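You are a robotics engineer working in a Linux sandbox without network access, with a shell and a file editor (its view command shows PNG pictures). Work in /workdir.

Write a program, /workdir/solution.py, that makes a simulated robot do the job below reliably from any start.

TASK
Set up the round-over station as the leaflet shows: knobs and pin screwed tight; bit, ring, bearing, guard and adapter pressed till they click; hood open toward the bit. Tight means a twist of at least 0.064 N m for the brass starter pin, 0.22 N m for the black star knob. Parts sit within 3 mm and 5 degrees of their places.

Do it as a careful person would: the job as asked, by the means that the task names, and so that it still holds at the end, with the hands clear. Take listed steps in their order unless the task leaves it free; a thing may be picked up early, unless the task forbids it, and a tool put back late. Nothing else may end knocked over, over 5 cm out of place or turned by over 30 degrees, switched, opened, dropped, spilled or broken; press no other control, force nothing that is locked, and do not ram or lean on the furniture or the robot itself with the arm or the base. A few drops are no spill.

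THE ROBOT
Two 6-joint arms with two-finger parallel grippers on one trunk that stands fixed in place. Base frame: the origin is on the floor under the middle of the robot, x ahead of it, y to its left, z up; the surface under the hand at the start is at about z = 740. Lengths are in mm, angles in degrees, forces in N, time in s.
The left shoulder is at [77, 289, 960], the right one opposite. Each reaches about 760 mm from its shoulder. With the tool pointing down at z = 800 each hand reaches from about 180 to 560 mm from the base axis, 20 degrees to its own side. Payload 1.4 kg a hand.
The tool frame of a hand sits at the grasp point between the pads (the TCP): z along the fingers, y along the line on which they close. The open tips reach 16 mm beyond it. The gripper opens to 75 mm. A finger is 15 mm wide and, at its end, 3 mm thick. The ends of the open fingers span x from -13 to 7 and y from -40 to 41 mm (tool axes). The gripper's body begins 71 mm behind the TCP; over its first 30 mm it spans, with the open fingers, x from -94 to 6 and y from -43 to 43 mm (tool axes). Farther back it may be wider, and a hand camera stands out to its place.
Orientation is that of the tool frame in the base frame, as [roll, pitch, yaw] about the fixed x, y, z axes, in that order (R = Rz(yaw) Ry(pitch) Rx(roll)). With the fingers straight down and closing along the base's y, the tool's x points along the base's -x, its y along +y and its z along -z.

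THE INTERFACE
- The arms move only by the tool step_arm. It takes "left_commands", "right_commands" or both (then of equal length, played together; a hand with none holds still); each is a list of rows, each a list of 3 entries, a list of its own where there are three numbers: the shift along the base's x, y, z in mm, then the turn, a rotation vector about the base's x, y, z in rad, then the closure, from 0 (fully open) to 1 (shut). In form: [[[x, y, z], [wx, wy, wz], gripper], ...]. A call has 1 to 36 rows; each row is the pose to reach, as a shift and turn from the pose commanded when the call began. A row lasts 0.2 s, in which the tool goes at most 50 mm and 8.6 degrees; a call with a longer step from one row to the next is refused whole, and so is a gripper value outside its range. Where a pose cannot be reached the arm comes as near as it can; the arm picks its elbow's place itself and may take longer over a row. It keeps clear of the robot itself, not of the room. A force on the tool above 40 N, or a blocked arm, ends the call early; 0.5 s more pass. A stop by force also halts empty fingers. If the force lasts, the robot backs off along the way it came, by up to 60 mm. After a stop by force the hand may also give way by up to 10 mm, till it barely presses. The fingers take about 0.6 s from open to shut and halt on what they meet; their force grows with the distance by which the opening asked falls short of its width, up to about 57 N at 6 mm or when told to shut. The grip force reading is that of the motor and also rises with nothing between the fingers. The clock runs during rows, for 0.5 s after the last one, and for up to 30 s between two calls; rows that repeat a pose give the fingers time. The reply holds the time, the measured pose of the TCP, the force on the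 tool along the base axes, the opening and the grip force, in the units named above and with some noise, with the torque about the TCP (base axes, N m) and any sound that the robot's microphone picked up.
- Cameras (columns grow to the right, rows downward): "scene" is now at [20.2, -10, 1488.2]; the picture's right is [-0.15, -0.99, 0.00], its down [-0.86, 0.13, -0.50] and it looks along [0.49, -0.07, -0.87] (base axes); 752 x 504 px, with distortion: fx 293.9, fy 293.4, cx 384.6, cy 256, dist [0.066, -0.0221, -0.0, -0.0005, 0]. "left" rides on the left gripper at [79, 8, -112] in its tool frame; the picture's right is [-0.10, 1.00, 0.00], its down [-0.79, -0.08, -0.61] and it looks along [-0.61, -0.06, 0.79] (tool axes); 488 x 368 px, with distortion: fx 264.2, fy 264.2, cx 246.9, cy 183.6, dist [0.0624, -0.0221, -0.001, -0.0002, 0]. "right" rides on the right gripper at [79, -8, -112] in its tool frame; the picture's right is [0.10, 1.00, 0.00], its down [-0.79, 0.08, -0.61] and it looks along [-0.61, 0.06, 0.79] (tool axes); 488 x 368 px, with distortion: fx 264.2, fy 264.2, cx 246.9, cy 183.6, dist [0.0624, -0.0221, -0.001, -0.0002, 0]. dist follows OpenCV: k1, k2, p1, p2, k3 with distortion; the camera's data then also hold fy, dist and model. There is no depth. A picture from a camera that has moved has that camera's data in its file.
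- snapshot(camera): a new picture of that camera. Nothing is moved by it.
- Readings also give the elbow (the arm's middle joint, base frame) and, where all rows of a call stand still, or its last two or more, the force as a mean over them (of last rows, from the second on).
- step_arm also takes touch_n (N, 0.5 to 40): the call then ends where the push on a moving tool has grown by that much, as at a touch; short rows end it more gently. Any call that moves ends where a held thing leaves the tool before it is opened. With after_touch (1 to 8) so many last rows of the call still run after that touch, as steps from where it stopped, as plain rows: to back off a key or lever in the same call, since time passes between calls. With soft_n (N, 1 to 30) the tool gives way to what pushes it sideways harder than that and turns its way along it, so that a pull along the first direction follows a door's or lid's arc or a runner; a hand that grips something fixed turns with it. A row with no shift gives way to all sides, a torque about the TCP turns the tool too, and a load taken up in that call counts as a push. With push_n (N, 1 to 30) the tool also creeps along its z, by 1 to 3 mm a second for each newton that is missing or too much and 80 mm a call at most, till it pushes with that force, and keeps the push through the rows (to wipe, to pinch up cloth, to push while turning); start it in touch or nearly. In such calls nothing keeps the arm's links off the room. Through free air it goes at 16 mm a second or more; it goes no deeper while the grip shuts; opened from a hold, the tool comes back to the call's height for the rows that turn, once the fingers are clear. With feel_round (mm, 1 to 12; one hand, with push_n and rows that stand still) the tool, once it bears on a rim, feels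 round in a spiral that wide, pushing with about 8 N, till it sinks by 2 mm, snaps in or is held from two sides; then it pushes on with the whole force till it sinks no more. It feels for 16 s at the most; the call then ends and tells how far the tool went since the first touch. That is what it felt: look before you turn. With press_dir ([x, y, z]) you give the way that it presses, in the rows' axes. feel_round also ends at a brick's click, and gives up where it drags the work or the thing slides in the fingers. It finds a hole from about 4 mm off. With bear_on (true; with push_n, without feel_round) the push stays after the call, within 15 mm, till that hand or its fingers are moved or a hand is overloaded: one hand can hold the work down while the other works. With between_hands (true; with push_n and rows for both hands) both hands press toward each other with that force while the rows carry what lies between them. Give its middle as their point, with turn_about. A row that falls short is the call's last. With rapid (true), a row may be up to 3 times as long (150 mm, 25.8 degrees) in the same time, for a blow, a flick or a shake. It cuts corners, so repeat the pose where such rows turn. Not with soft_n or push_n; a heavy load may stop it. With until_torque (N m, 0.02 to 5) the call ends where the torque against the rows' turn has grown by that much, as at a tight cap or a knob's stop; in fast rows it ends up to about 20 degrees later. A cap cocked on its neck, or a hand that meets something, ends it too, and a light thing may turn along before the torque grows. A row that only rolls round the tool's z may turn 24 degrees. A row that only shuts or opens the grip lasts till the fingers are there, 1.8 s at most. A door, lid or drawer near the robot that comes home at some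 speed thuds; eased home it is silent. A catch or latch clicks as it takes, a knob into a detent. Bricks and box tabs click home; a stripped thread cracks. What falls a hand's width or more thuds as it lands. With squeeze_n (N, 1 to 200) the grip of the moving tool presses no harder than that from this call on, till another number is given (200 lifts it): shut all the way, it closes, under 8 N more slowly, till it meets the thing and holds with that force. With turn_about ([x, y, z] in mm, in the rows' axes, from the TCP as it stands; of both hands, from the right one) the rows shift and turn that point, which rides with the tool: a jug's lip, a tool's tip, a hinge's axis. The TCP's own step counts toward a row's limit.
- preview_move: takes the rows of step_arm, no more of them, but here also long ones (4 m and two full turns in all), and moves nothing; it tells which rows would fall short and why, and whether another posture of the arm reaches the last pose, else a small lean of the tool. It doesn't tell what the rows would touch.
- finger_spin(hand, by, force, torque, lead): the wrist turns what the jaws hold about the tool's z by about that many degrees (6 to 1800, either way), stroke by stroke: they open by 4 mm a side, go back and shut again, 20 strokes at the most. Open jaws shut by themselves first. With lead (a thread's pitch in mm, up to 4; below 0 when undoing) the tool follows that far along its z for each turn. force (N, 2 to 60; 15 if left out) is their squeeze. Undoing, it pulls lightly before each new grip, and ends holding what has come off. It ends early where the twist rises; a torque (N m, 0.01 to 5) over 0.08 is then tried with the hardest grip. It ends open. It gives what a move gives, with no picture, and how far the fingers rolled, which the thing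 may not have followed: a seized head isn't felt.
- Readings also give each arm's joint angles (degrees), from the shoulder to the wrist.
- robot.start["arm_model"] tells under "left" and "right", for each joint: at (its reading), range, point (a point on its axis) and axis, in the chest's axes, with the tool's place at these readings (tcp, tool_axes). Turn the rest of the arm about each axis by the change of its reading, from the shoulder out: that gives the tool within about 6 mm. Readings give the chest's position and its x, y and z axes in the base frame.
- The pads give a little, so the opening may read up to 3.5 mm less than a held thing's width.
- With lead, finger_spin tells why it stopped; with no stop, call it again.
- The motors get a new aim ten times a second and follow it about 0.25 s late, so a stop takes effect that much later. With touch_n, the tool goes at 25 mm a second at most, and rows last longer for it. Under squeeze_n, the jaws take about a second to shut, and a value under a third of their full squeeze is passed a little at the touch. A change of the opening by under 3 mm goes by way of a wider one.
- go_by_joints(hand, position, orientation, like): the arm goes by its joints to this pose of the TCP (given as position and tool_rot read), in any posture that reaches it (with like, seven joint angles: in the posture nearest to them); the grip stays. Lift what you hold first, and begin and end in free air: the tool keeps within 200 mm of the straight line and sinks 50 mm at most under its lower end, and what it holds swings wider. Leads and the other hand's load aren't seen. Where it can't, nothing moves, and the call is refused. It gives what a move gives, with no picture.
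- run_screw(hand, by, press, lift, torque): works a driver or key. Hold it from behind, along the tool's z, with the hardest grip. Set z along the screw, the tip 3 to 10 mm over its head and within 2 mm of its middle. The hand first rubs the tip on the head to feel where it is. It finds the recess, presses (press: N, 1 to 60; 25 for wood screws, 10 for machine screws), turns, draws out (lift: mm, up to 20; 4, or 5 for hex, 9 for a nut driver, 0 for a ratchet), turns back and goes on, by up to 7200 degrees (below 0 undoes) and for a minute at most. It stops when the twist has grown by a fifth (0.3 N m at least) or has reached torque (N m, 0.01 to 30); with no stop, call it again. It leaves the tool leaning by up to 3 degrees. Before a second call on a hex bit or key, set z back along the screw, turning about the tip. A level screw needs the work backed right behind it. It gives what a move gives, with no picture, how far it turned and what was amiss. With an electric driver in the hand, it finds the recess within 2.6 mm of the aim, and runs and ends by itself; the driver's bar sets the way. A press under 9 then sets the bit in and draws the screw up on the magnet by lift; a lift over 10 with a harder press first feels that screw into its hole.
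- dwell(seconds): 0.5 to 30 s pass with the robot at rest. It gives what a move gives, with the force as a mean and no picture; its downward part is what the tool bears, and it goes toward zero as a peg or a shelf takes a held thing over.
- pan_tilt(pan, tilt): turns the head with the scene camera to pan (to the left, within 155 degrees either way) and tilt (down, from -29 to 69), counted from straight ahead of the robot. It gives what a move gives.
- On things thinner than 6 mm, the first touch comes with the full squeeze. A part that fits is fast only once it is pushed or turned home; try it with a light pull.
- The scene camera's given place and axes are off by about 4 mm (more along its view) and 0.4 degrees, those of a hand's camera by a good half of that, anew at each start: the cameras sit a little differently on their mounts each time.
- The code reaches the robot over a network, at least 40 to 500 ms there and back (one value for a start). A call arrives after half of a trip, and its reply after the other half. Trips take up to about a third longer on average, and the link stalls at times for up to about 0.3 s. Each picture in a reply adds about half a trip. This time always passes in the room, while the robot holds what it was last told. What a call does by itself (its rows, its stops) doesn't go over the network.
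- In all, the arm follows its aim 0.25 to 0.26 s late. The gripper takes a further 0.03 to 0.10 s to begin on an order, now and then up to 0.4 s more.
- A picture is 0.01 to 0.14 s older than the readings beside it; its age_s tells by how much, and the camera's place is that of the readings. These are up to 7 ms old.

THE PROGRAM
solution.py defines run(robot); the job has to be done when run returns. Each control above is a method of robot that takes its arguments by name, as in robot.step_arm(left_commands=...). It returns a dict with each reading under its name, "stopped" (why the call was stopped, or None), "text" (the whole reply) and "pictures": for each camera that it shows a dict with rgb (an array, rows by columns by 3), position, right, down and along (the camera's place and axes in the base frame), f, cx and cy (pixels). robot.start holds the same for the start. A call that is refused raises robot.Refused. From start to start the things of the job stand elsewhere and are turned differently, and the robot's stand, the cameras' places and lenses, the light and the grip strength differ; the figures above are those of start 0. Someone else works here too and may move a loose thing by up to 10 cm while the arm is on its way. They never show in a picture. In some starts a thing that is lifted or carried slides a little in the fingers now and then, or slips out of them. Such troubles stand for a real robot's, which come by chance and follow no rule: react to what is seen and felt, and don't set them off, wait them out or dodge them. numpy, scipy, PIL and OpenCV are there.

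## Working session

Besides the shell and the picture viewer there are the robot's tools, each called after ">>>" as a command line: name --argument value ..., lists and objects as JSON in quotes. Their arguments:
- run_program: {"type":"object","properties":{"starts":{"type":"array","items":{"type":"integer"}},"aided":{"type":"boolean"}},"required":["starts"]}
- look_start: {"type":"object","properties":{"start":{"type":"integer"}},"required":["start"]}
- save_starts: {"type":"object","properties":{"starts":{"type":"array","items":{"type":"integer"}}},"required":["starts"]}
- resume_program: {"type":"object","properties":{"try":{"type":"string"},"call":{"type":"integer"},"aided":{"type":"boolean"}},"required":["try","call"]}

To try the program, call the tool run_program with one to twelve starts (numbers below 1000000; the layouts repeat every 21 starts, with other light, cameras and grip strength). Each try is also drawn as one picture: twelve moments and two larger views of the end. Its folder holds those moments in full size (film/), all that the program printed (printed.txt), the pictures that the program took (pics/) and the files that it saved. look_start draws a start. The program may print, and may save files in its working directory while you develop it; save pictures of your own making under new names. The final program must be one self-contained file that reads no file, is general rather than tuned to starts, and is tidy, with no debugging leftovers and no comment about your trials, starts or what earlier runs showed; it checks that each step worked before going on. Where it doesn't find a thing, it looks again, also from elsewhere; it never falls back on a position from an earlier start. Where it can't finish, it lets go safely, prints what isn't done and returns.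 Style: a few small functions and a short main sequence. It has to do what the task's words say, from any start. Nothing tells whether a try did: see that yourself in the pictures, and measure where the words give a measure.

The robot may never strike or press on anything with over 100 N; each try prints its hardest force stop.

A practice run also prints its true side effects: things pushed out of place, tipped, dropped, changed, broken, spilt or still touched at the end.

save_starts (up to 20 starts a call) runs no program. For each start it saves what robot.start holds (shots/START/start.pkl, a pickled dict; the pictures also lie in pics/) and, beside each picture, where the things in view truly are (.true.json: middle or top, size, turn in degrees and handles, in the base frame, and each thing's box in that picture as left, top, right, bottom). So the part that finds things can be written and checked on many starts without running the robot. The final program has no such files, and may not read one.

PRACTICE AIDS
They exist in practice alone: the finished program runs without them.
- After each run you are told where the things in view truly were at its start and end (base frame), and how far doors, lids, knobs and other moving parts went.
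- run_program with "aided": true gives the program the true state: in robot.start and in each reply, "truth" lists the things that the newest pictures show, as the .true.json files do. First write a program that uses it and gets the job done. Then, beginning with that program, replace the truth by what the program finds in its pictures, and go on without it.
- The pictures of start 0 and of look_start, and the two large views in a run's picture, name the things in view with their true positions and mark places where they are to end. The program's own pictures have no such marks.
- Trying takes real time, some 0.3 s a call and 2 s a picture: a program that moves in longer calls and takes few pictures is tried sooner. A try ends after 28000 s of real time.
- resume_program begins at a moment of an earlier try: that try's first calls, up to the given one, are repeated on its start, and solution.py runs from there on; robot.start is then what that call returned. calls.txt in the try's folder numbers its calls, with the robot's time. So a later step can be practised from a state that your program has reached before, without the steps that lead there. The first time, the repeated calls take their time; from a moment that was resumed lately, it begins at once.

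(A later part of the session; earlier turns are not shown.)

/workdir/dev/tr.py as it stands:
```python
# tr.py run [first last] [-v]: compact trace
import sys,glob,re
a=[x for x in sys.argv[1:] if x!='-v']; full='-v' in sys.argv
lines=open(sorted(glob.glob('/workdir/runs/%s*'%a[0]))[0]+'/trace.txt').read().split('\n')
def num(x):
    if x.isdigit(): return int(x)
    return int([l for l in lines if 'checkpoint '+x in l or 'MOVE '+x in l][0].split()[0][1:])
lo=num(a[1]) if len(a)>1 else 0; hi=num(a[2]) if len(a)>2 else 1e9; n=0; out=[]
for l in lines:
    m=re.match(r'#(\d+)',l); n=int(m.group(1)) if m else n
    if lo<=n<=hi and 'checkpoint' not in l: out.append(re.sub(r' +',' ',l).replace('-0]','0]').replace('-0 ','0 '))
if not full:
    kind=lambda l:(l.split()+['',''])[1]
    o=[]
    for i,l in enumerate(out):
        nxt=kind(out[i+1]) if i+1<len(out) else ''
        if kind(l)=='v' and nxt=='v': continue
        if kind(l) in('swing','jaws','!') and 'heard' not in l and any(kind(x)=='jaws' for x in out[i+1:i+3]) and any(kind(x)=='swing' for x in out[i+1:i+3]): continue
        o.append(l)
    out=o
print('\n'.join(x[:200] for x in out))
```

>>> run_program --starts '[200,201,202,203,204,205,206,207,208,210,211,218]' --aided true

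```text
start 200: the program ran to its end; ended at 1750 s after 608 calls; force stops 0; side effects: none; picture: runs/027_start200/film.png
truly, at the start (base frame, mm): aluminium fence middle [459.0, -352.0, 769.0], turned -5.0 degrees; grey dust hood middle [304.0, -208.0, 767.0], turned -70.0 degrees; yellow featherboard middle [525.0, 276.0, 786.0], turned -102.0 degrees; yellow featherboard middle [507.0, 196.0, 786.0], turned -102.0 degrees; yellow round-over bit middle [341.0, 324.0, 769.0], turned -102.0 degrees; red insert ring middle [455.0, 290.0, 769.0], turned -102.0 degrees; guide bearing middle [321.0, 230.0, 767.0], turned -102.0 degrees; brass starter pin middle [331.0, 277.0, 769.0], turned -102.0 degrees; orange bit guard middle [439.0, 212.0, 777.0], turned -102.0 degrees; blue hose adapter middle [541.0, -230.0, 762.0], turned -69.0 degrees; black star knob middle [392.0, 304.0, 786.0], turned -102.0 degrees; black star knob middle [375.0, 226.0, 786.0], turned -102.0 degrees; red slat middle [513.0, 440.0, 760.0], turned 0.0 degrees; cream slat middle [513.0, 473.0, 760.0], turned 0.0 degrees; brown slat middle [513.0, 407.0, 760.0], turned 0.0 degrees; brown slat middle [513.0, 506.0, 760.0], turned 0.0 degrees
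truly, at the end (base frame, mm): aluminium fence middle [493.0, -30.0, 809.0], turned -90.0 degrees; grey dust hood middle [497.0, -29.0, 807.0], turned -90.0 degrees; yellow featherboard middle [455.0, 62.0, 830.0], turned -90.0 degrees; yellow featherboard middle [455.0, -122.0, 830.0], turned -91.0 degrees; yellow round-over bit middle [440.0, -30.0, 771.0], turned -114.0 degrees; red insert ring middle [440.0, -30.0, 776.0], turned -126.0 degrees; guide bearing middle [440.0, -30.0, 791.0], turned -6.0 degrees; brass starter pin middle [390.0, -95.0, 791.0], turned -102.0 degrees; orange bit guard middle [437.0, -30.0, 829.0], turned -90.0 degrees; blue hose adapter middle [497.0, -29.0, 839.0], turned -45.0 degrees; black star knob middle [508.0, 70.0, 814.0], turned -133.0 degrees; black star knob middle [508.0, -130.0, 814.0], turned -156.0 degrees; red slat middle [513.0, 440.0, 760.0], turned 0.0 degrees; cream slat middle [513.0, 473.0, 760.0], turned 0.0 degrees; brown slat middle [513.0, 407.0, 760.0], turned 0.0 degrees; brown slat middle [513.0, 506.0, 760.0], turned 0.0 degrees
The station is set up.

start 201: the program ran to its end; ended at 1722 s after 667 calls; force stops 0; side effects: none; picture: runs/027_start201/film.png
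truly, at the start (base frame, mm): aluminium fence middle [488.0, -303.0, 769.0], turned -5.0 degrees; grey dust hood middle [459.0, -186.0, 767.0], turned -88.0 degrees; yellow featherboard middle [614.0, 339.0, 786.0], turned -93.0 degrees; yellow featherboard middle [609.0, 257.0, 786.0], turned -93.0 degrees; yellow round-over bit middle [425.0, 356.0, 769.0], turned -93.0 degrees; red insert ring middle [542.0, 342.0, 769.0], turned -93.0 degrees; guide bearing middle [420.0, 260.0, 767.0], turned -93.0 degrees; brass starter pin middle [422.0, 308.0, 769.0], turned -93.0 degrees; orange bit guard middle [539.0, 262.0, 777.0], turned -93.0 degrees; blue hose adapter middle [531.0, -182.0, 762.0], turned -85.0 degrees; black star knob middle [478.0, 345.0, 786.0], turned -93.0 degrees; black star knob middle [474.0, 265.0, 786.0], turned -93.0 degrees; brown slat middle [563.0, 457.0, 760.0], turned 0.0 degrees; red slat middle [563.0, 490.0, 760.0], turned 0.0 degrees; cream slat middle [563.0, 523.0, 760.0], turned 0.0 degrees; brown slat middle [563.0, 556.0, 760.0], turned 0.0 degrees
truly, at the end (base frame, mm): aluminium fence middle [543.0, 20.0, 809.0], turned -90.0 degrees; grey dust hood middle [547.0, 20.0, 807.0], turned -90.0 degrees; yellow featherboard middle [505.0, 112.0, 830.0], turned -90.0 degrees; yellow featherboard middle [505.0, -72.0, 830.0], turned -90.0 degrees; yellow round-over bit middle [490.0, 20.0, 771.0], turned -113.0 degrees; red insert ring middle [490.0, 20.0, 776.0], turned -126.0 degrees; guide bearing middle [490.0, 20.0, 791.0], turned -114.0 degrees; brass starter pin middle [440.0, -45.0, 791.0], turned -137.0 degrees; orange bit guard middle [487.0, 20.0, 829.0], turned -90.0 degrees; blue hose adapter middle [547.0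, 20.0, 839.0], turned -74.0 degrees; black star knob middle [558.0, 120.0, 814.0], turned -132.0 degrees; black star knob middle [558.0, -80.0, 814.0], turned 97.0 degrees; brown slat middle [563.0, 457.0, 760.0], turned 0.0 degrees; red slat middle [563.0, 490.0, 760.0], turned 0.0 degrees; drilled bit holder middle [518.0, 303.0, 763.0], turned -93.0 degrees; cream slat middle [563.0, 523.0, 760.0], turned 0.0 degrees
The station is set up.

start 202: the program ran to its end; ended at 1295 s after 270 calls; force stops 0; side effects: none; picture: runs/027_start202/film.png
truly, at the start (base frame, mm): aluminium fence middle [407.0, -376.0, 769.0], turned 0.0 degrees; grey dust hood middle [356.0, -246.0, 767.0], turned -117.0 degrees; yellow featherboard middle [573.0, 320.0, 786.0], turned -81.0 degrees; yellow featherboard middle [586.0, 239.0, 786.0], turned -81.0 degrees; yellow round-over bit middle [384.0, 297.0, 769.0], turned -81.0 degrees; red insert ring middle [502.0, 308.0, 769.0], turned -81.0 degrees; guide bearing middle [400.0, 202.0, 767.0], turned -81.0 degrees; brass starter pin middle [392.0, 250.0, 769.0], turned -81.0 degrees; orange bit guard middle [516.0, 229.0, 777.0], turned -81.0 degrees; blue hose adapter middle [509.0, -253.0, 762.0], turned -113.0 degrees; black star knob middle [439.0, 298.0, 786.0], turned -81.0 degrees; black star knob middle [452.0, 219.0, 786.0], turned -81.0 degrees; red slat middle [513.0, 440.0, 760.0], turned 0.0 degrees; brown slat middle [513.0, 407.0, 760.0], turned 0.0 degrees; cream slat middle [513.0, 473.0, 760.0], turned 0.0 degrees; brown slat middle [513.0, 506.0, 760.0], turned 0.0 degrees
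truly, at the end (base frame, mm): aluminium fence middle [407.0, -376.0, 769.0], turned 0.0 degrees; grey dust hood middle [356.0, -246.0, 767.0], turned -117.0 degrees; yellow featherboard middle [573.0, 320.0, 786.0], turned -81.0 degrees; yellow featherboard middle [586.0, 239.0, 786.0], turned -81.0 degrees; yellow round-over bit middle [440.0, -30.0, 771.0], turned -112.0 degrees; red insert ring middle [440.0, -30.0, 776.0], turned -115.0 degrees; guide bearing middle [440.0, -30.0, 791.0], turned -91.0 degrees; brass starter pin middle [476.0, 210.0, 774.0], turned 46.0 degrees; orange bit guard middle [519.0, 231.0, 777.0], turned -81.0 degrees; blue hose adapter middle [509.0, -253.0, 762.0], turned -113.0 degrees; black star knob middle [439.0, 298.0, 786.0], turned -81.0 degrees; black star knob middle [450.0, 227.0, 787.0], turned -59.0 degrees; red slat middle [513.0, 440.0, 760.0], turned 0.0 degrees; brown slat middle [513.0, 407.0, 760.0], turned 0.0 degrees; cream slat middle [513.0, 473.0, 760.0], turned 0.0 degrees; brown slat middle [513.0, 506.0, 760.0], turned 0.0 degrees
Trouble: the bearing does not sit fast in its place.
Trouble: the pin slipped out of the fingers.
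Trouble: no grip brings the pin to its place.
Trouble: no grip brings the pin to its place.
Trouble: no grip brings the pin to its place.
Stopped: the pin could not be mounted. Not done: pin, fence, left knob, right knob, hood, adapter, right featherboard, left featherboard, guard.

start 203: the program ran to its end; ended at 737 s after 230 calls; force stops 1, the hardest at 40 N; side effects: none; picture: runs/027_start203/film.png
truly, at the start (base frame, mm): aluminium fence middle [491.0, -344.0, 769.0], turned -2.0 degrees; grey dust hood middle [392.0, -221.0, 767.0], turned -122.0 degrees; yellow featherboard middle [628.0, 291.0, 786.0], turned -90.0 degrees; yellow featherboard middle [628.0, 209.0, 786.0], turned -90.0 degrees; yellow round-over bit middle [438.0, 298.0, 769.0], turned -90.0 degrees; red insert ring middle [556.0, 290.0, 769.0], turned -90.0 degrees; guide bearing middle [438.0, 202.0, 767.0], turned -90.0 degrees; brass starter pin middle [438.0, 250.0, 769.0], turned -90.0 degrees; orange bit guard middle [558.0, 210.0, 777.0], turned -90.0 degrees; blue hose adapter middle [502.0, -243.0, 762.0], turned -80.0 degrees; black star knob middle [492.0, 290.0, 786.0], turned -90.0 degrees; black star knob middle [492.0, 210.0, 786.0], turned -90.0 degrees; red slat middle [513.0, 440.0, 760.0], turned 0.0 degrees; cream slat middle [513.0, 473.0, 760.0], turned 0.0 degrees; brown slat middle [513.0, 407.0, 760.0], turned 0.0 degrees; brown slat middle [513.0, 506.0, 760.0], turned 0.0 degrees
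truly, at the end (base frame, mm): aluminium fence middle [491.0, -344.0, 769.0], turned -2.0 degrees; grey dust hood middle [392.0, -221.0, 767.0], turned -122.0 degrees; yellow featherboard middle [628.0, 291.0, 786.0], turned -90.0 degrees; yellow featherboard middle [628.0, 209.0, 786.0], turned -90.0 degrees; yellow round-over bit middle [440.0, -30.0, 771.0], turned -114.0 degrees; red insert ring middle [440.0, -30.0, 776.0], turned -126.0 degrees; guide bearing middle [438.0, 202.0, 767.0], turned -90.0 degrees; brass starter pin middle [438.0, 250.0, 769.0], turned -90.0 degrees; orange bit guard middle [558.0, 210.0, 777.0], turned -90.0 degrees; blue hose adapter middle [502.0, -243.0, 762.0], turned -80.0 degrees; black star knob middle [492.0, 290.0, 786.0], turned -90.0 degrees; black star knob middle [492.0, 210.0, 786.0], turned -90.0 degrees; red slat middle [513.0, 440.0, 760.0], turned 0.0 degrees; brown slat middle [513.0, 407.0, 760.0], turned 0.0 degrees; cream slat middle [513.0, 473.0, 760.0], turned 0.0 degrees; brown slat middle [513.0, 506.0, 760.0], turned 0.0 degrees
Trouble: the ring does not sit fast in its place.
Trouble: no grip brings the ring to its place.
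Trouble: the fingers missed the ring.
Trouble: the fingers missed the ring.
Trouble: the fingers missed the ring.
Trouble: the fingers missed the ring.
Trouble: the fingers missed the ring.
Trouble: the fingers missed the ring.
Trouble: the fingers missed the ring.
Stopped: the ring could not be mounted. Not done: ring, bearing, pin, fence, left knob, right knob, hood, adapter, right featherboard, left featherboard, guard.

start 204: the program ran to its end; ended at 1641 s after 627 calls; force stops 0; side effects: none; picture: runs/027_start204/film.png
truly, at the start (base frame, mm): aluminium fence middle [526.0, -481.0, 769.0], turned 1.0 degrees; grey dust hood middle [312.0, -231.0, 767.0], turned -93.0 degrees; yellow featherboard middle [596.0, 186.0, 786.0], turned -85.0 degrees; yellow featherboard middle [603.0, 104.0, 786.0], turned -85.0 degrees; yellow round-over bit middle [407.0, 177.0, 769.0], turned -85.0 degrees; red insert ring middle [525.0, 179.0, 769.0], turned -85.0 degrees; guide bearing middle [415.0, 81.0, 767.0], turned -85.0 degrees; brass starter pin middle [411.0, 129.0, 769.0], turned -85.0 degrees; orange bit guard middle [533.0, 99.0, 777.0], turned -85.0 degrees; blue hose adapter middle [562.0, -346.0, 762.0], turned -58.0 degrees; black star knob middle [461.0, 174.0, 786.0], turned -85.0 degrees; black star knob middle [468.0, 94.0, 786.0], turned -85.0 degrees; brown slat middle [513.0, 406.0, 760.0], turned 0.0 degrees; cream slat middle [513.0, 373.0, 760.0], turned 0.0 degrees; red slat middle [513.0, 439.0, 760.0], turned 0.0 degrees; red slat middle [513.0, 340.0, 760.0], turned 0.0 degrees
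truly, at the end (base frame, mm): aluminium fence middle [492.0, -130.0, 809.0], turned -90.0 degrees; grey dust hood middle [497.0, -130.0, 807.0], turned -90.0 degrees; yellow featherboard middle [454.0, -38.0, 830.0], turned -90.0 degrees; yellow featherboard middle [455.0, -222.0, 830.0], turned -90.0 degrees; yellow round-over bit middle [440.0, -130.0, 771.0], turned -113.0 degrees; red insert ring middle [440.0, -130.0, 776.0], turned -126.0 degrees; guide bearing middle [440.0, -130.0, 791.0], turned -91.0 degrees; brass starter pin middle [390.0, -195.0, 791.0], turned -114.0 degrees; orange bit guard middle [436.0, -131.0, 829.0], turned -89.0 degrees; blue hose adapter middle [497.0, -130.0, 839.0], turned -43.0 degrees; black star knob middle [508.0, -30.0, 814.0], turned -131.0 degrees; black star knob middle [508.0, -230.0, 814.0], turned -156.0 degrees; red slat middle [513.0, 439.0, 760.0], turned 0.0 degrees; cream slat middle [513.0, 472.0, 760.0], turned 0.0 degrees; brown slat middle [513.0, 406.0, 760.0], turned 0.0 degrees; cream slat middle [513.0, 373.0, 760.0], turned 0.0 degrees
Trouble: the adapter is not where it should be.
The station is set up.

start 205: the program ran to its end; ended at 1691 s after 661 calls; force stops 0; side effects: none; picture: runs/027_start205/film.png
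truly, at the start (base frame, mm): aluminium fence middle [524.0, -419.0, 769.0], turned 7.0 degrees; grey dust hood middle [339.0, -236.0, 767.0], turned -55.0 degrees; yellow featherboard middle [546.0, 201.0, 786.0], turned -112.0 degrees; yellow featherboard middle [516.0, 125.0, 786.0], turned -112.0 degrees; yellow round-over bit middle [373.0, 278.0, 769.0], turned -112.0 degrees; red insert ring middle [480.0, 227.0, 769.0], turned -112.0 degrees; guide bearing middle [337.0, 189.0, 767.0], turned -112.0 degrees; brass starter pin middle [355.0, 234.0, 769.0], turned -112.0 degrees; orange bit guard middle [451.0, 152.0, 777.0], turned -112.0 degrees; blue hose adapter middle [639.0, -262.0, 762.0], turned -99.0 degrees; black star knob middle [420.0, 251.0, 786.0], turned -112.0 degrees; black star knob middle [390.0, 176.0, 786.0], turned -112.0 degrees; cream slat middle [563.0, 423.0, 760.0], turned 0.0 degrees; red slat middle [563.0, 390.0, 760.0], turned 0.0 degrees; brown slat middle [563.0, 456.0, 760.0], turned 0.0 degrees; brown slat middle [563.0, 357.0, 760.0], turned 0.0 degrees
truly, at the end (base frame, mm): aluminium fence middle [542.0, -80.0, 809.0], turned -90.0 degrees; grey dust hood middle [547.0, -80.0, 807.0], turned -90.0 degrees; yellow featherboard middle [504.0, 12.0, 830.0], turned -90.0 degrees; yellow featherboard middle [505.0, -172.0, 830.0], turned -90.0 degrees; yellow round-over bit middle [490.0, -80.0, 771.0], turned -114.0 degrees; red insert ring middle [490.0, -80.0, 776.0], turned -114.0 degrees; guide bearing middle [490.0, -80.0, 791.0], turned -174.0 degrees; brass starter pin middle [440.0, -145.0, 791.0], turned -139.0 degrees; orange bit guard middle [486.0, -80.0, 829.0], turned -90.0 degrees; blue hose adapter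 middle [547.0, -80.0, 839.0], turned -84.0 degrees; black star knob middle [558.0, 20.0, 814.0], turned -145.0 degrees; black star knob middle [558.0, -180.0, 814.0], turned -179.0 degrees; brown slat middle [563.0, 456.0, 760.0], turned 0.0 degrees; cream slat middle [563.0, 423.0, 760.0], turned 0.0 degrees; red slat middle [563.0, 489.0, 760.0], turned 0.0 degrees; red slat middle [563.0, 390.0, 760.0], turned 0.0 degrees
The station is set up.

start 206: the program ran to its end; ended at 1746 s after 713 calls; force stops 0; side effects: none; picture: runs/027_start206/film.png
truly, at the start (base frame, mm): aluminium fence middle [594.0, -415.0, 769.0], turned -3.0 degrees; grey dust hood middle [374.0, -218.0, 767.0], turned -115.0 degrees; yellow featherboard middle [587.0, 242.0, 786.0], turned -76.0 degrees; yellow featherboard middle [607.0, 163.0, 786.0], turned -76.0 degrees; yellow round-over bit middle [402.0, 202.0, 769.0], turned -76.0 degrees; red insert ring middle [518.0, 223.0, 769.0], turned -76.0 degrees; guide bearing middle [425.0, 109.0, 767.0], turned -76.0 degrees; brass starter pin middle [414.0, 155.0, 769.0], turned -76.0 degrees; orange bit guard middle [539.0, 146.0, 777.0], turned -76.0 degrees; blue hose adapter middle [521.0, -305.0, 762.0], turned -93.0 degrees; black star knob middle [456.0, 208.0, 786.0], turned -76.0 degrees; black star knob middle [476.0, 130.0, 786.0], turned -76.0 degrees; cream slat middle [563.0, 423.0, 760.0], turned 0.0 degrees; red slat middle [563.0, 390.0, 760.0], turned 0.0 degrees; brown slat middle [563.0, 456.0, 760.0], turned 0.0 degrees; brown slat middle [563.0, 357.0, 760.0], turned 0.0 degrees
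truly, at the end (base frame, mm): aluminium fence middle [543.0, -80.0, 809.0], turned -90.0 degrees; grey dust hood middle [547.0, -80.0, 807.0], turned -90.0 degrees; yellow featherboard middle [505.0, 12.0, 830.0], turned -90.0 degrees; yellow featherboard middle [504.0, -172.0, 830.0], turned -90.0 degrees; yellow round-over bit middle [490.0, -80.0, 771.0], turned -101.0 degrees; red insert ring middle [490.0, -80.0, 776.0], turned -115.0 degrees; guide bearing middle [490.0, -80.0, 791.0], turned -103.0 degrees; brass starter pin middle [440.0, -145.0, 791.0], turned -97.0 degrees; orange bit guard middle [487.0, -80.0, 829.0], turned -90.0 degrees; blue hose adapter middle [546.0, -80.0, 839.0], turned -81.0 degrees; black star knob middle [558.0, 20.0, 814.0], turned -108.0 degrees; black star knob middle [558.0, -180.0, 814.0], turned -121.0 degrees; cream slat middle [563.0, 423.0, 760.0], turned 0.0 degrees; brown slat middle [563.0, 456.0, 760.0], turned 0.0 degrees; red slat middle [563.0, 390.0, 760.0], turned 0.0 degrees; red slat middle [563.0, 489.0, 760.0], turned 0.0 degrees
The station is set up.

start 207: the program ran to its end; ended at 1826 s after 649 calls; force stops 0; side effects: none; picture: runs/027_start207/film.png
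truly, at the start (base frame, mm): aluminium fence middle [459.0, -357.0, 769.0], turned -9.0 degrees; grey dust hood middle [321.0, -216.0, 767.0], turned -61.0 degrees; yellow featherboard middle [597.0, 259.0, 786.0], turned -91.0 degrees; yellow featherboard middle [594.0, 177.0, 786.0], turned -91.0 degrees; yellow round-over bit middle [407.0, 271.0, 769.0], turned -91.0 degrees; red insert ring middle [525.0, 260.0, 769.0], turned -91.0 degrees; guide bearing middle [405.0, 175.0, 767.0], turned -91.0 degrees; brass starter pin middle [406.0, 223.0, 769.0], turned -91.0 degrees; orange bit guard middle [525.0, 180.0, 777.0], turned -91.0 degrees; blue hose adapter middle [544.0, -226.0, 762.0], turned -85.0 degrees; black star knob middle [461.0, 261.0, 786.0], turned -91.0 degrees; black star knob middle [459.0, 181.0, 786.0], turned -91.0 degrees; red slat middle [513.0, 440.0, 760.0], turned 0.0 degrees; cream slat middle [513.0, 473.0, 760.0], turned 0.0 degrees; brown slat middle [513.0, 407.0, 760.0], turned 0.0 degrees; brown slat middle [513.0, 506.0, 760.0], turned 0.0 degrees
truly, at the end (base frame, mm): aluminium fence middle [493.0, -30.0, 809.0], turned -90.0 degrees; grey dust hood middle [497.0, -30.0, 807.0], turned -90.0 degrees; yellow featherboard middle [455.0, 62.0, 830.0], turned -90.0 degrees; yellow featherboard middle [455.0, -122.0, 830.0], turned -90.0 degrees; yellow round-over bit middle [440.0, -30.0, 771.0], turned -113.0 degrees; red insert ring middle [440.0, -30.0, 776.0], turned -126.0 degrees; guide bearing middle [440.0, -30.0, 791.0], turned -78.0 degrees; brass starter pin middle [390.0, -95.0, 791.0], turned -114.0 degrees; orange bit guard middle [437.0, -30.0, 829.0], turned -89.0 degrees; blue hose adapter middle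 [497.0, -30.0, 839.0], turned -61.0 degrees; black star knob middle [508.0, 70.0, 814.0], turned -117.0 degrees; black star knob middle [508.0, -130.0, 814.0], turned -155.0 degrees; red slat middle [513.0, 440.0, 760.0], turned 0.0 degrees; cream slat middle [513.0, 473.0, 760.0], turned 0.0 degrees; brown slat middle [513.0, 407.0, 760.0], turned 0.0 degrees; brown slat middle [513.0, 506.0, 760.0], turned 0.0 degrees
Trouble: the guard does not sit fast in its place.
The station is set up.

start 208: the program ran to its end; ended at 2059 s after 801 calls; force stops 0; side effects: none; picture: runs/027_start208/film.png
truly, at the start (base frame, mm): aluminium fence middle [497.0, -361.0, 769.0], turned -7.0 degrees; grey dust hood middle [314.0, -195.0, 767.0], turned -54.0 degrees; yellow featherboard middle [526.0, 247.0, 786.0], turned -92.0 degrees; yellow featherboard middle [522.0, 166.0, 786.0], turned -92.0 degrees; yellow round-over bit middle [336.0, 262.0, 769.0], turned -92.0 degrees; red insert ring middle [454.0, 249.0, 769.0], turned -92.0 degrees; guide bearing middle [332.0, 166.0, 767.0], turned -92.0 degrees; brass starter pin middle [334.0, 214.0, 769.0], turned -92.0 degrees; orange bit guard middle [452.0, 169.0, 777.0], turned -92.0 degrees; blue hose adapter middle [473.0, -251.0, 762.0], turned -107.0 degrees; black star knob middle [390.0, 252.0, 786.0], turned -92.0 degrees; black star knob middle [387.0, 172.0, 786.0], turned -92.0 degrees; drilled bit holder middle [430.0, 210.0, 763.0], turned -92.0 degrees; leaflet middle [706.0, -65.0, 873.0], turned -90.0 degrees; brown slat middle [513.0, 407.0, 760.0], turned 0.0 degrees
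truly, at the end (base frame, mm): aluminium fence middle [493.0, -30.0, 809.0], turned -90.0 degrees; grey dust hood middle [497.0, -30.0, 807.0], turned -90.0 degrees; yellow featherboard middle [455.0, 62.0, 830.0], turned -90.0 degrees; yellow featherboard middle [455.0, -122.0, 830.0], turned -90.0 degrees; yellow round-over bit middle [440.0, -30.0, 771.0], turned 127.0 degrees; red insert ring middle [440.0, -30.0, 776.0], turned -124.0 degrees; guide bearing middle [440.0, -30.0, 791.0], turned -65.0 degrees; brass starter pin middle [390.0, -95.0, 791.0], turned -89.0 degrees; orange bit guard middle [437.0, -30.0, 829.0], turned -90.0 degrees; blue hose adapter middle [497.0, -30.0, 839.0], turned -85.0 degrees; black star knob middle [508.0, 70.0, 814.0], turned -119.0 degrees; black star knob middle [508.0, -130.0, 814.0], turned 12.0 degrees; red slat middle [513.0, 440.0, 760.0], turned 0.0 degrees; cream slat middle [513.0, 473.0, 760.0], turned 0.0 degrees; brown slat middle [513.0, 407.0, 760.0], turned 0.0 degrees; brown slat middle [513.0, 506.0, 760.0], turned 0.0 degrees
Trouble: the right knob slipped out of the fingers.
The station is set up.

start 210: the program ran to its end; ended at 2019 s after 701 calls; force stops 0; side effects: none; picture: runs/027_start210/film.png
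truly, at the start (base frame, mm): aluminium fence middle [552.0, -369.0, 769.0], turned 4.0 degrees; grey dust hood middle [360.0, -235.0, 767.0], turned -78.0 degrees; yellow featherboard middle [523.0, 307.0, 786.0], turned -83.0 degrees; yellow featherboard middle [533.0, 225.0, 786.0], turned -83.0 degrees; yellow round-over bit middle [334.0, 290.0, 769.0], turned -83.0 degrees; red insert ring middle [452.0, 297.0, 769.0], turned -83.0 degrees; guide bearing middle [346.0, 195.0, 767.0], turned -83.0 degrees; brass starter pin middle [340.0, 242.0, 769.0], turned -83.0 degrees; orange bit guard middle [463.0, 218.0, 777.0], turned -83.0 degrees; blue hose adapter middle [605.0, -148.0, 762.0], turned -111.0 degrees; black star knob middle [388.0, 289.0, 786.0], turned -83.0 degrees; black star knob middle [398.0, 209.0, 786.0], turned -83.0 degrees; drilled bit holder middle [435.0, 254.0, 763.0], turned -83.0 degrees
truly, at the end (base frame, mm): aluminium fence middle [493.0, -30.0, 809.0], turned -90.0 degrees; grey dust hood middle [497.0, -30.0, 807.0], turned -90.0 degrees; yellow featherboard middle [455.0, 62.0, 830.0], turned -90.0 degrees; yellow featherboard middle [455.0, -122.0, 830.0], turned -90.0 degrees; yellow round-over bit middle [440.0, -30.0, 771.0], turned -30.0 degrees; red insert ring middle [440.0, -30.0, 776.0], turned -114.0 degrees; guide bearing middle [440.0, -30.0, 791.0], turned -105.0 degrees; brass starter pin middle [390.0, -95.0, 791.0], turned 174.0 degrees; orange bit guard middle [437.0, -30.0, 829.0], turned -90.0 degrees; blue hose adapter middle [497.0, -30.0, 839.0], turned -112.0 degrees; black star knob middle [508.0, 70.0, 814.0], turned -118.0 degrees; black star knob middle [508.0, -130.0, 814.0], turned -143.0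 degrees; red slat middle [513.0, 440.0, 760.0], turned 0.0 degrees; cream slat middle [513.0, 473.0, 760.0], turned 0.0 degrees; brown slat middle [513.0, 407.0, 760.0], turned 0.0 degrees; brown slat middle [513.0, 506.0, 760.0], turned 0.0 degrees
Trouble: the bearing slipped out of the fingers.
Trouble: the fence slipped out of the fingers.
The station is set up.

start 211: the program ran to its end; ended at 1710 s after 603 calls; force stops 0; side effects: none; picture: runs/027_start211/film.png
truly, at the start (base frame, mm): aluminium fence middle [460.0, -452.0, 769.0], turned -6.0 degrees; grey dust hood middle [294.0, -234.0, 767.0], turned -96.0 degrees; yellow featherboard middle [515.0, 198.0, 786.0], turned -94.0 degrees; yellow featherboard middle [510.0, 116.0, 786.0], turned -94.0 degrees; yellow round-over bit middle [326.0, 217.0, 769.0], turned -94.0 degrees; red insert ring middle [443.0, 201.0, 769.0], turned -94.0 degrees; guide bearing middle [320.0, 121.0, 767.0], turned -94.0 degrees; brass starter pin middle [323.0, 169.0, 769.0], turned -94.0 degrees; orange bit guard middle [440.0, 121.0, 777.0], turned -94.0 degrees; blue hose adapter middle [548.0, -342.0, 762.0], turned -118.0 degrees; black star knob middle [380.0, 205.0, 786.0], turned -94.0 degrees; black star knob middle [374.0, 126.0, 786.0], turned -94.0 degrees; drilled bit holder middle [419.0, 163.0, 763.0], turned -94.0 degrees; brown slat middle [513.0, 307.0, 760.0], turned 0.0 degrees
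truly, at the end (base frame, mm): aluminium fence middle [492.0, -130.0, 809.0], turned -90.0 degrees; grey dust hood middle [496.0, -130.0, 807.0], turned -90.0 degrees; yellow featherboard middle [454.0, -39.0, 830.0], turned -90.0 degrees; yellow featherboard middle [454.0, -222.0, 830.0], turned -90.0 degrees; yellow round-over bit middle [440.0, -130.0, 771.0], turned -139.0 degrees; red insert ring middle [440.0, -130.0, 776.0], turned -126.0 degrees; guide bearing middle [440.0, -130.0, 791.0], turned 115.0 degrees; brass starter pin middle [390.0, -195.0, 791.0], turned -150.0 degrees; orange bit guard middle [436.0, -131.0, 829.0], turned -90.0 degrees; blue hose adapter middle [496.0, -131.0, 839.0], turned -93.0 degrees; black star knob middle [508.0, -30.0, 814.0], turned -156.0 degrees; black star knob middle [508.0, -230.0, 814.0], turned -167.0 degrees; red slat middle [513.0, 439.0, 760.0], turned 0.0 degrees; brown slat middle [513.0, 406.0, 760.0], turned 0.0 degrees; cream slat middle [513.0, 472.0, 760.0], turned 0.0 degrees; cream slat middle [513.0, 373.0, 760.0], turned 0.0 degrees
The station is set up.

start 218: the program ran to its end; ended at 1784 s after 697 calls; force stops 0; side effects: none; picture: runs/027_start218/film.png
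truly, at the start (base frame, mm): aluminium fence middle [440.0, -359.0, 769.0], turned -4.0 degrees; grey dust hood middle [334.0, -231.0, 767.0], turned -82.0 degrees; yellow featherboard middle [495.0, 251.0, 786.0], turned -88.0 degrees; yellow featherboard middle [497.0, 169.0, 786.0], turned -88.0 degrees; yellow round-over bit middle [305.0, 252.0, 769.0], turned -88.0 degrees; red insert ring middle [424.0, 248.0, 769.0], turned -88.0 degrees; guide bearing middle [308.0, 156.0, 767.0], turned -88.0 degrees; brass starter pin middle [307.0, 204.0, 769.0], turned -88.0 degrees; orange bit guard middle [427.0, 168.0, 777.0], turned -88.0 degrees; blue hose adapter middle [486.0, -213.0, 762.0], turned -90.0 degrees; black star knob middle [360.0, 246.0, 786.0], turned -88.0 degrees; black star knob middle [362.0, 166.0, 786.0], turned -88.0 degrees; red slat middle [513.0, 440.0, 760.0], turned 0.0 degrees; brown slat middle [513.0, 407.0, 760.0], turned 0.0 degrees; cream slat middle [513.0, 473.0, 760.0], turned 0.0 degrees; brown slat middle [513.0, 506.0, 760.0], turned 0.0 degrees
truly, at the end (base frame, mm): aluminium fence middle [493.0, -30.0, 809.0], turned -90.0 degrees; grey dust hood middle [497.0, -30.0, 807.0], turned -90.0 degrees; yellow featherboard middle [455.0, 62.0, 830.0], turned -89.0 degrees; yellow featherboard middle [455.0, -122.0, 830.0], turned -90.0 degrees; yellow round-over bit middle [440.0, -30.0, 771.0], turned -30.0 degrees; red insert ring middle [440.0, -30.0, 776.0], turned -124.0 degrees; guide bearing middle [440.0, -30.0, 791.0], turned -88.0 degrees; brass starter pin middle [390.0, -95.0, 791.0], turned -31.0 degrees; orange bit guard middle [437.0, -30.0, 829.0], turned -90.0 degrees; blue hose adapter middle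 [497.0, -30.0, 839.0], turned -161.0 degrees; black star knob middle [508.0, 70.0, 814.0], turned -167.0 degrees; black star knob middle [508.0, -130.0, 814.0], turned 159.0 degrees; red slat middle [513.0, 440.0, 760.0], turned 0.0 degrees; cream slat middle [513.0, 473.0, 760.0], turned 0.0 degrees; brown slat middle [513.0, 407.0, 760.0], turned 0.0 degrees; brown slat middle [513.0, 506.0, 760.0], turned 0.0 degrees
Trouble: the hood is not where it should be.
The station is set up.
```

```bash
cd /workdir/dev; python3 tr.py 027_start203 ring 130 -v | cut -c1-170 | head -80
```

```text
#36 look plate 0.78 bit 0.87 (435.2 -34.4 747.5 y-25.0 t0.6) <440 -30 771 y-24 t0>
#36 MOVE ring left (548.7 279.3 785.7 y-0.7 t20.0) > plate True (430.8 -31.4 793.2 y-36.8 t20.0)
#38 look plate 0.77 holder 0.75 ring 0.70 (552.0 279.5 765.8 y-0.6 t0.0) <556 290 769 y0 t0> <438 202 767 y0 t0>
#39 v [0.5 -0.2 48.5|-0.2 -0.1 0.0] [-2 0 0]
#40 v [1.0 0.8 25.9|-0.2 -0.6 -0.1] [0 0 0]
#41 v [1.6 0.3 21.1|-0.1 -0.6 -0.2] [-1 0 0]
#42 look plate nan holder 0.76 ring 0.68 (550.0 279.8 765.8 y-0.5 t0.1) <556 290 769 y0 t0> <438 202 767 y0 t0>
#43 v [0.1 0.5 5.0|-0.2 -0.2 -0.2] [0 0 1]
#44 v [-0.3 0.1 -0.4|-0.2 0.3 -0.2] [-3 0 1]
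#45 jaws 54.8 [-1 0 0]
#47 look plate nan ring 0.94 (551.0 280.3 801.0 y-0.6 t0.5) <556 289 803 y0 t0> <438 202 767 y0 t0>
#47 insert
#50 look plate 0.77 ring 0.86 (431.8 -26.9 815.3 y-37.3 t0.6) <440 -25 819 y-37 t0> <438 202 767 y0 t0>
#51 v [-0.6 1.0 15.7|-0.2 -0.1 -0.2] [0 0 0]
#52 look plate 0.72 ring 0.71 (430.5 -29.6 788.9 y-37.1 t0.3) <439 -28 793 y-36 t0> <438 202 767 y0 t0>
#53 v [-1.3 0.3 9.9|-0.1 0.2 -0.2] [-2 2 0]
#54 v [1.7 -1.6 9.5|-0.1 -0.2 -0.2] [-1 1 0]
#55 v [1.0 -0.8 8.9|0.0 -0.0 -0.2] [0 0 0]
#56 v [-0.9 0.8 7.4|0.1 0.3 0.1] [1 -1 1]
#57 v [-0.8 1.2 6.4|0.1 0.3 0.2] [0 0 3]
#58 v [-0.6 1.1 5.7|0.2 0.2 0.3] [0 0 6]
#59 look plate 0.79 ring 0.66 (430.1 -30.0 779.2 y-36.6 t0.1) <438 -29 784 y-36 t0> <438 202 767 y0 t0>
#62 v [1.1 0.2 15.4|-0.2 -0.3 0.4] [0 -1 -1]
#63 look plate 0.72 ring 0.69 (431.2 -31.2 787.2 y-36.7 t0.0) <439 -30 791 y-36 t0> <438 202 767 y0 t0>
#64 v [-0.9 0.8 11.9|0.2 0.3 0.2] [1 -1 0]
#65 v [-1.9 0.1 11.4|0.2 0.3 -0.0] [1 -1 0]
#66 v [-0.0 0.3 8.9|-0.0 -0.0 -0.0] [0 -1 1]
#67 v [0.7 0.2 7.4|-0.1 -0.1 -0.0] [-1 1 0]
#68 v [1.1 -0.6 5.2|-0.2 -0.2 -0.0] [0 0 1]
#69 v [0.4 -0.2 3.3|-0.1 -0.1 -0.1] [-1 2 4]
#70 v [0.5 0.1 2.6|-0.2 -0.1 -0.0] [-1 1 8]
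#71 look plate 0.78 ring 0.79 (433.6 -32.5 776.6 y-37.3 t0.8) <440 -30 782 y-36 t0> <438 202 767 y0 t0>
#74 look plate 0.74 ring 0.71 (433.1 -32.0 788.0 y-37.3 t0.7) <440 -29 794 y-36 t0> <438 202 767 y0 t0>
#75 v [1.9 -1.4 14.0|-0.2 -0.7 -0.4] [-1 1 0]
#76 v [-1.3 2.1 10.5|0.3 -0.0 -0.3] [1 -1 0]
#77 v [2.0 -1.7 10.9|-0.2 -0.3 0.1] [-2 2 0]
#78 v [-1.9 1.6 7.0|0.2 0.2 0.1] [1 -1 0]
#79 v [-1.2 0.7 6.5|0.1 0.1 0.1] [0 0 0]
#80 v [-1.0 0.5 3.5|0.1 -0.0 0.2] [0 0 3]
#81 v [-0.8 1.1 3.0|0.1 -0.0 0.2] [-1 0 9]
#82 look plate 0.76 ring 0.80 (430.1 -30.6 778.3 y-36.7 t0.3) <437 -28 784 y-36 t1> <438 202 767 y0 t0>
#82 let_go
#84 jaws 64.8 [-1 1 1]
#86 jaws 42.8 [0 1 -1]
#87 v [-3.2 1.3 7.4|0.9 0.9 0.2] [1 0 5]
#88 v [-2.5 2.4 6.3|0.3 0.4 0.4] [-1 1 9]
#88 press
#89 push 8 (424.2 -25.4 803.3 y-36.6 t19.5) [-2 1 9] <0.07 0.02 0.00>
#90 push 12 (424.3 -25.4 802.9 y-36.5 t19.6) [-2 2 12] <0.08 0.07 0.03>
#91 push 15 (424.6 -25.5 802.0 y-36.5 t19.6) [-3 2 15] <0.09 0.11 -0.04>
#91 leave
#93 look plate 0.68 ring 0.75 (429.8 -29.9 775.6 y-36.5 t1.5) <440 -30 778 y-36 t0> <438 202 767 y0 t0>
#93 PRINT Trouble: the ring does not sit fast in its place.
#93 withdraw
#94 jaws 70.3 [0 0 -1]
#95 PRINT Trouble: no grip brings the ring to its place.
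#95 locate
#99 look plate 0.78 holder 0.72
#99 search ring True (420.5 -35.2 789.4 y32.1 t8.2) <440 -30 778 y-36 t0> <438 202 767 y0 t0> 86/0.97/0.53/420,-35,y32,t8 73/0.97/0.61/430,-31,y53,t1 71/0.97/0.61/430,-31
#103 look plate 0.87 holder 0.75
#103 search ring True (418.0 -33.4 788.7 y-145.3 t7.8) <440 -30 778 y-36 t0> <438 202 767 y0 t0> 60/0.96/0.38/417,-33,y-145,t7 58/0.94/0.38/417,-34,y118,t8 58/0.91/0.41/4
#103 MOVE ring right (415.7 -32.9 808.9 y-13.6 t12.2) > plate True (428.4 -33.8 793.0 y35.3 t19.9)
#108 look plate 0.86 ring 0.47 (427.9 -30.3 786.3 y-145.2 t3.6) <440 -30 778 y-36 t0> <438 202 767 y0 t0>
#109 v [-0.1 -1.3 50.7|0.5 0.3 0.1] [1 0 0]
#110 v [1.1 -0.8 23.2|0.5 -0.1 0.2] [0 0 1]
#111 look plate 0.93 ring 0.74 (430.3 -30.3 779.7 y-147.4 t5.1) <440 -30 778 y-36 t0> <438 202 767 y0 t0>
#112 v [0.4 -1.5 8.1|-0.9 -0.8 1.0] [0 0 1]
#113 v [1.2 -0.8 -0.3|-0.8 -0.5 0.4] [-2 -1 0]
#114 jaws 5.0 [-3 -1 6]
#114 PRINT Trouble: the fingers missed the ring.
#114 withdraw
#115 jaws 70.6 [-1 -1 1]
#116 locate
#118 look plate 0.75 holder 0.77
#118 search ring True (430.5 -32.2 779.7 y-57.9 t4.7) <440 -31 778 y-36 t0> <438 202 767 y0 t0> 99/0.98/0.63/430,-32,y-57,t4 98/0.98/0.63/430,-32,y-146,t4 95/0.97/0.62/43
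#122 look plate 0.84 holder 0.90
#122 search ring True (431.2 -32.6 779.0 y122.8 t4.6) <440 -31 778 y-36 t0> <438 202 767 y0 t0> 35/0.99/0.22/431,-32,y122,t4 35/0.98/0.22/430,-32,y-58,t5 34/0.99/0.22/430
#122 MOVE ring right (430.3 -32.1 798.5 y-33.2 t5.4) > plate True (432.3 -32.8 792.5 y47.5 t9.8)
#127 look plate 0.85 ring 0.85 (432.3 -30.4 779.3 y123.0 t4.5) <440 -31 778 y-36 t0> <438 202 767 y0 t0>
#128 v [-2.2 -2.9 22.5|0.3 0.1 0.3] [-1 -1 0]
```

```bash
cd /workdir/dev; python3 tr.py 027_start202 bearing 999 | grep -v -E "^#[0-9]+ (jaws|withdraw|locate|insert)" | cut -c1-190 | head -70
```

```text
#81 look plate 0.78 ring 0.73 (436.9 -26.1 775.2 y-23.9 t1.9) <440 -30 776 y-25 t0> <400 202 767 y9 t0>
#81 MOVE bearing left (392.4 206.7 780.4 y21.5 t10.0) > bit True (435.2 -27.2 803.8 y12.0 t9.8)
#83 look plate 0.95 holder 0.88 bearing 0.77 (394.9 207.1 762.7 y9.7 t0.1) <400 202 767 y9 t0>
#84 v [0.4 0.8 21.3|-0.2 0.1 -0.0] [0 0 1]
#85 look plate 0.91 holder 0.84 bearing 0.68 (394.9 207.0 762.7 y9.8 t0.1) <400 202 767 y9 t0>
#87 v [0.6 -0.6 0.3|0.1 0.0 -0.1] [0 0 1]
#90 look plate 0.93 bearing 0.90 (395.0 208.1 797.8 y9.9 t0.7) <399 204 803 y8 t0>
#92 look plate 0.85 bearing 0.87 (439.4 -27.3 831.8 y0.3 t0.7) <440 -31 837 y-1 t0>
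#93 v [-0.9 1.8 18.8|0.5 -0.1 0.1] [0 0 0]
#94 look plate 0.81 bearing 0.90 (436.5 -25.1 805.4 y0.4 t0.5) <437 -29 810 y-1 t1>
#103 v [2.2 0.1 2.5|-0.0 -0.4 0.3] [-1 1 0]
#104 look plate 0.76 bearing 0.90 (439.6 -26.2 789.2 y0.6 t0.9) <440 -30 794 y-1 t1>
#104 press
#105 push 8 (436.2 -26.7 802.9 y12.5 t9.3) [1 0 8] <0.04 0.02 -0.03>
#106 push 12 (435.9 -26.8 802.0 y12.5 t9.3) [1 0 12] <0.02 0.02 0.01>
#107 push 15 (435.8 -26.4 801.3 y12.5 t9.2) [0 1 15] <0.06 0.04 -0.01>
#107 let_go
#108 leave
#110 look plate 0.76 bearing 0.90 (438.6 -26.2 787.9 y0.7 t0.0) <440 -30 792 y-1 t0>
#110 PRINT Trouble: the bearing does not sit fast in its place.
#112 MOVE bearing right (436.1 -28.1 805.2 y36.7 t10.0) > bit True (435.7 -28.7 804.1 y48.4 t9.9)
#117 look plate 0.81 bearing 0.87 (437.0 -26.3 789.3 y0.6 t0.9) <440 -30 792 y-1 t0>
#118 v [-1.5 1.4 22.6|0.6 -0.2 1.3] [0 0 1]
#119 look plate 0.80 bearing 0.89 (436.7 -26.5 789.5 y0.6 t1.2) <440 -30 792 y-1 t0>
#121 v [0.2 0.1 -0.4|0.1 -0.1 -0.0] [-1 1 1]
#122 press
#123 ! heard snap
#123 push 8 (435.2 -29.0 804.2 y36.5 t8.9) [-1 0 8] <0.05 -0.04 0.02>
#123 let_go
#124 leave
#126 look plate 0.80 bearing 0.84 (437.7 -26.0 787.2 y0.6 t0.3) <440 -30 791 y-1 t0>
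#126 MOVE pin left (381.9 255.0 788.0 y-14.3 t20.0) > plate True (384.3 -87.9 810.3 y-47.4 t20.0)
#130 look plate 0.92 holder 0.87 pin 0.89 (386.4 253.8 757.8 y9.8 t0.1) <392 250 769 y9 t0>
#132 v [0.9 0.3 23.3|-0.0 -0.2 -0.1] [0 0 0]
#133 look plate 0.86 holder 0.85 pin 0.91 (386.4 253.8 757.9 y9.8 t0.1) <392 250 769 y9 t0>
#135 v [0.1 -1.1 0.6|-0.3 0.1 -0.1] [0 0 1]
#138 look plate 0.90 pin 0.98 (386.8 252.8 795.1 y9.7 t1.0) <392 249 805 y9 t0>
#139 ! stopped stopped in row 20 (left hand): the held thing left the tool; the comma
#139 PRINT Trouble: the pin slipped out of the fingers.
#143 look plate 0.87 holder 0.66
#143 search pin True (417.1 -4.7 803.1 y41.7 t134.5) <476 210 774 y136 t126> 9/0.84/0.19/423,-6,y167,t121 9/0.79/0.20/413,-7,y166,t126 9/0.86/0.16/417,-4,y41,t134
#147 look plate 0.86 holder 0.65
#147 search pin True (418.0 -18.6 803.2 y128.6 t134.3) <476 210 774 y136 t126> 8/0.74/0.22/416,-29,y169,t126 7/0.81/0.16/411,-19,y129,t134 7/0.81/0.18/411,-20,y-159,t136
#149 look plate 0.88 holder 0.66
#149 search pin True (443.8 -17.2 787.0 y153.0 t90.2) <476 210 774 y136 t126> 5/0.84/0.17/443,-17,y152,t90 4/0.75/0.15/423,-23,y-65,t62 2/0.65/0.16/421,-22,y-38,t56
#153 look plate 0.76 holder nan
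#153 search pin True (450.0 -34.0 786.9 y27.7 t90.5) <476 210 774 y136 t126> 5/0.89/0.14/450,-33,y27,t90 5/0.78/0.18/439,-11,y-172,t52 4/0.81/0.14/436,-10,y155,t59
#157 look plate 0.88 holder 0.70
#157 search pin True (431.5 -51.4 802.4 y-67.9 t123.1) <476 210 774 y136 t126> 8/0.76/0.21/431,-51,y-67,t123 8/0.75/0.21/431,-50,y24,t122 7/0.71/0.21/435,-48,y-139,t122
#160 look plate 0.84 holder nan
#160 search pin True (417.3 -7.2 797.4 y-110.9 t112.9) <476 210 774 y136 t126> 17/0.90/0.27/417,-7,y-110,t112 15/0.86/0.27/415,-5,y-171,t117 14/0.80/0.29/418,-5,y-32,t118
#163 look plate 0.76 holder nan
#163 search pin False (417.6 -7.0 797.4 y-110.9 t112.9) <476 210 774 y136 t126> 0/0.55/0.00/420,-13,y-110,t113 0/0.46/0.00/432,-31,y-17,t113 0/0.69/0.00/445,-18,y61,t112
#165 look plate 0.88 holder 0.70
#165 search pin True (424.8 -15.5 790.2 y167.0 t63.1) <476 210 774 y136 t126> 8/0.85/0.19/427,-15,y133,t66 7/0.87/0.18/424,-15,y167,t63 6/0.82/0.16/427,-14,y-97,t62
#170 look plate 0.88 holder nan
#170 search pin True (412.0 -14.6 794.0 y115.8 t110.4) <476 210 774 y136 t126> 8/0.83/0.16/412,-14,y115,t110 8/0.81/0.18/417,-20,y-149,t108 7/0.79/0.16/411,-13,y-100,t110
#172 look plate 0.91 holder nan
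#172 search pin True (445.6 -11.5 791.6 y94.1 t59.5) <476 210 774 y136 t126> 10/0.90/0.21/445,-11,y94,t59 9/0.78/0.21/437,2,y93,t126 8/0.82/0.23/444,-12,y37,t53
#177 look plate 0.78 holder 0.74
#177 search pin True (416.1 -41.5 817.2 y-99.4 t141.6) <476 210 774 y136 t126> 8/0.88/0.14/416,-41,y-99,t141 8/0.80/0.18/418,-40,y-8,t143 5/0.76/0.13/428,-44,y-98,t150
#179 look plate 0.91 holder 0.68
#179 search pin True (414.2 -38.5 796.0 y106.1 t114.4) <476 210 774 y136 t126> 9/0.79/0.20/414,-38,y106,t114 8/0.75/0.21/411,-41,y-110,t110 7/0.72/0.21/410,-42,y93,t110
#181 look plate 0.82 holder 0.87
#181 search pin True (425.9 -29.8 787.0 y-108.9 t91.1) <476 210 774 y136 t126> 5/0.71/0.21/425,-29,y-108,t91 4/0.66/0.18/431,-48,y-124,t133 4/0.67/0.17/448,-52,y13,t123
#183 look plate 0.82 holder 0.67
#183 search pin True (430.2 -55.2 796.7 y-66.4 t111.0) <476 210 774 y136 t126> 11/0.80/0.23/430,-55,y-66,t110 11/0.79/0.25/430,-55,y-129,t113 10/0.79/0.22/430,-60,y-47,t119
#187 look plate 0.85 holder nan
#187 search pin True (452.5 -17.3 793.5 y171.9 t51.0) <476 210 774 y136 t126> 7/0.81/0.22/452,-17,y171,t50 4/0.85/0.25/450,-20,y-163,t46 3/0.72/0.15/451,-21,y152,t61
#189 look plate 0.90 holder 0.70
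```

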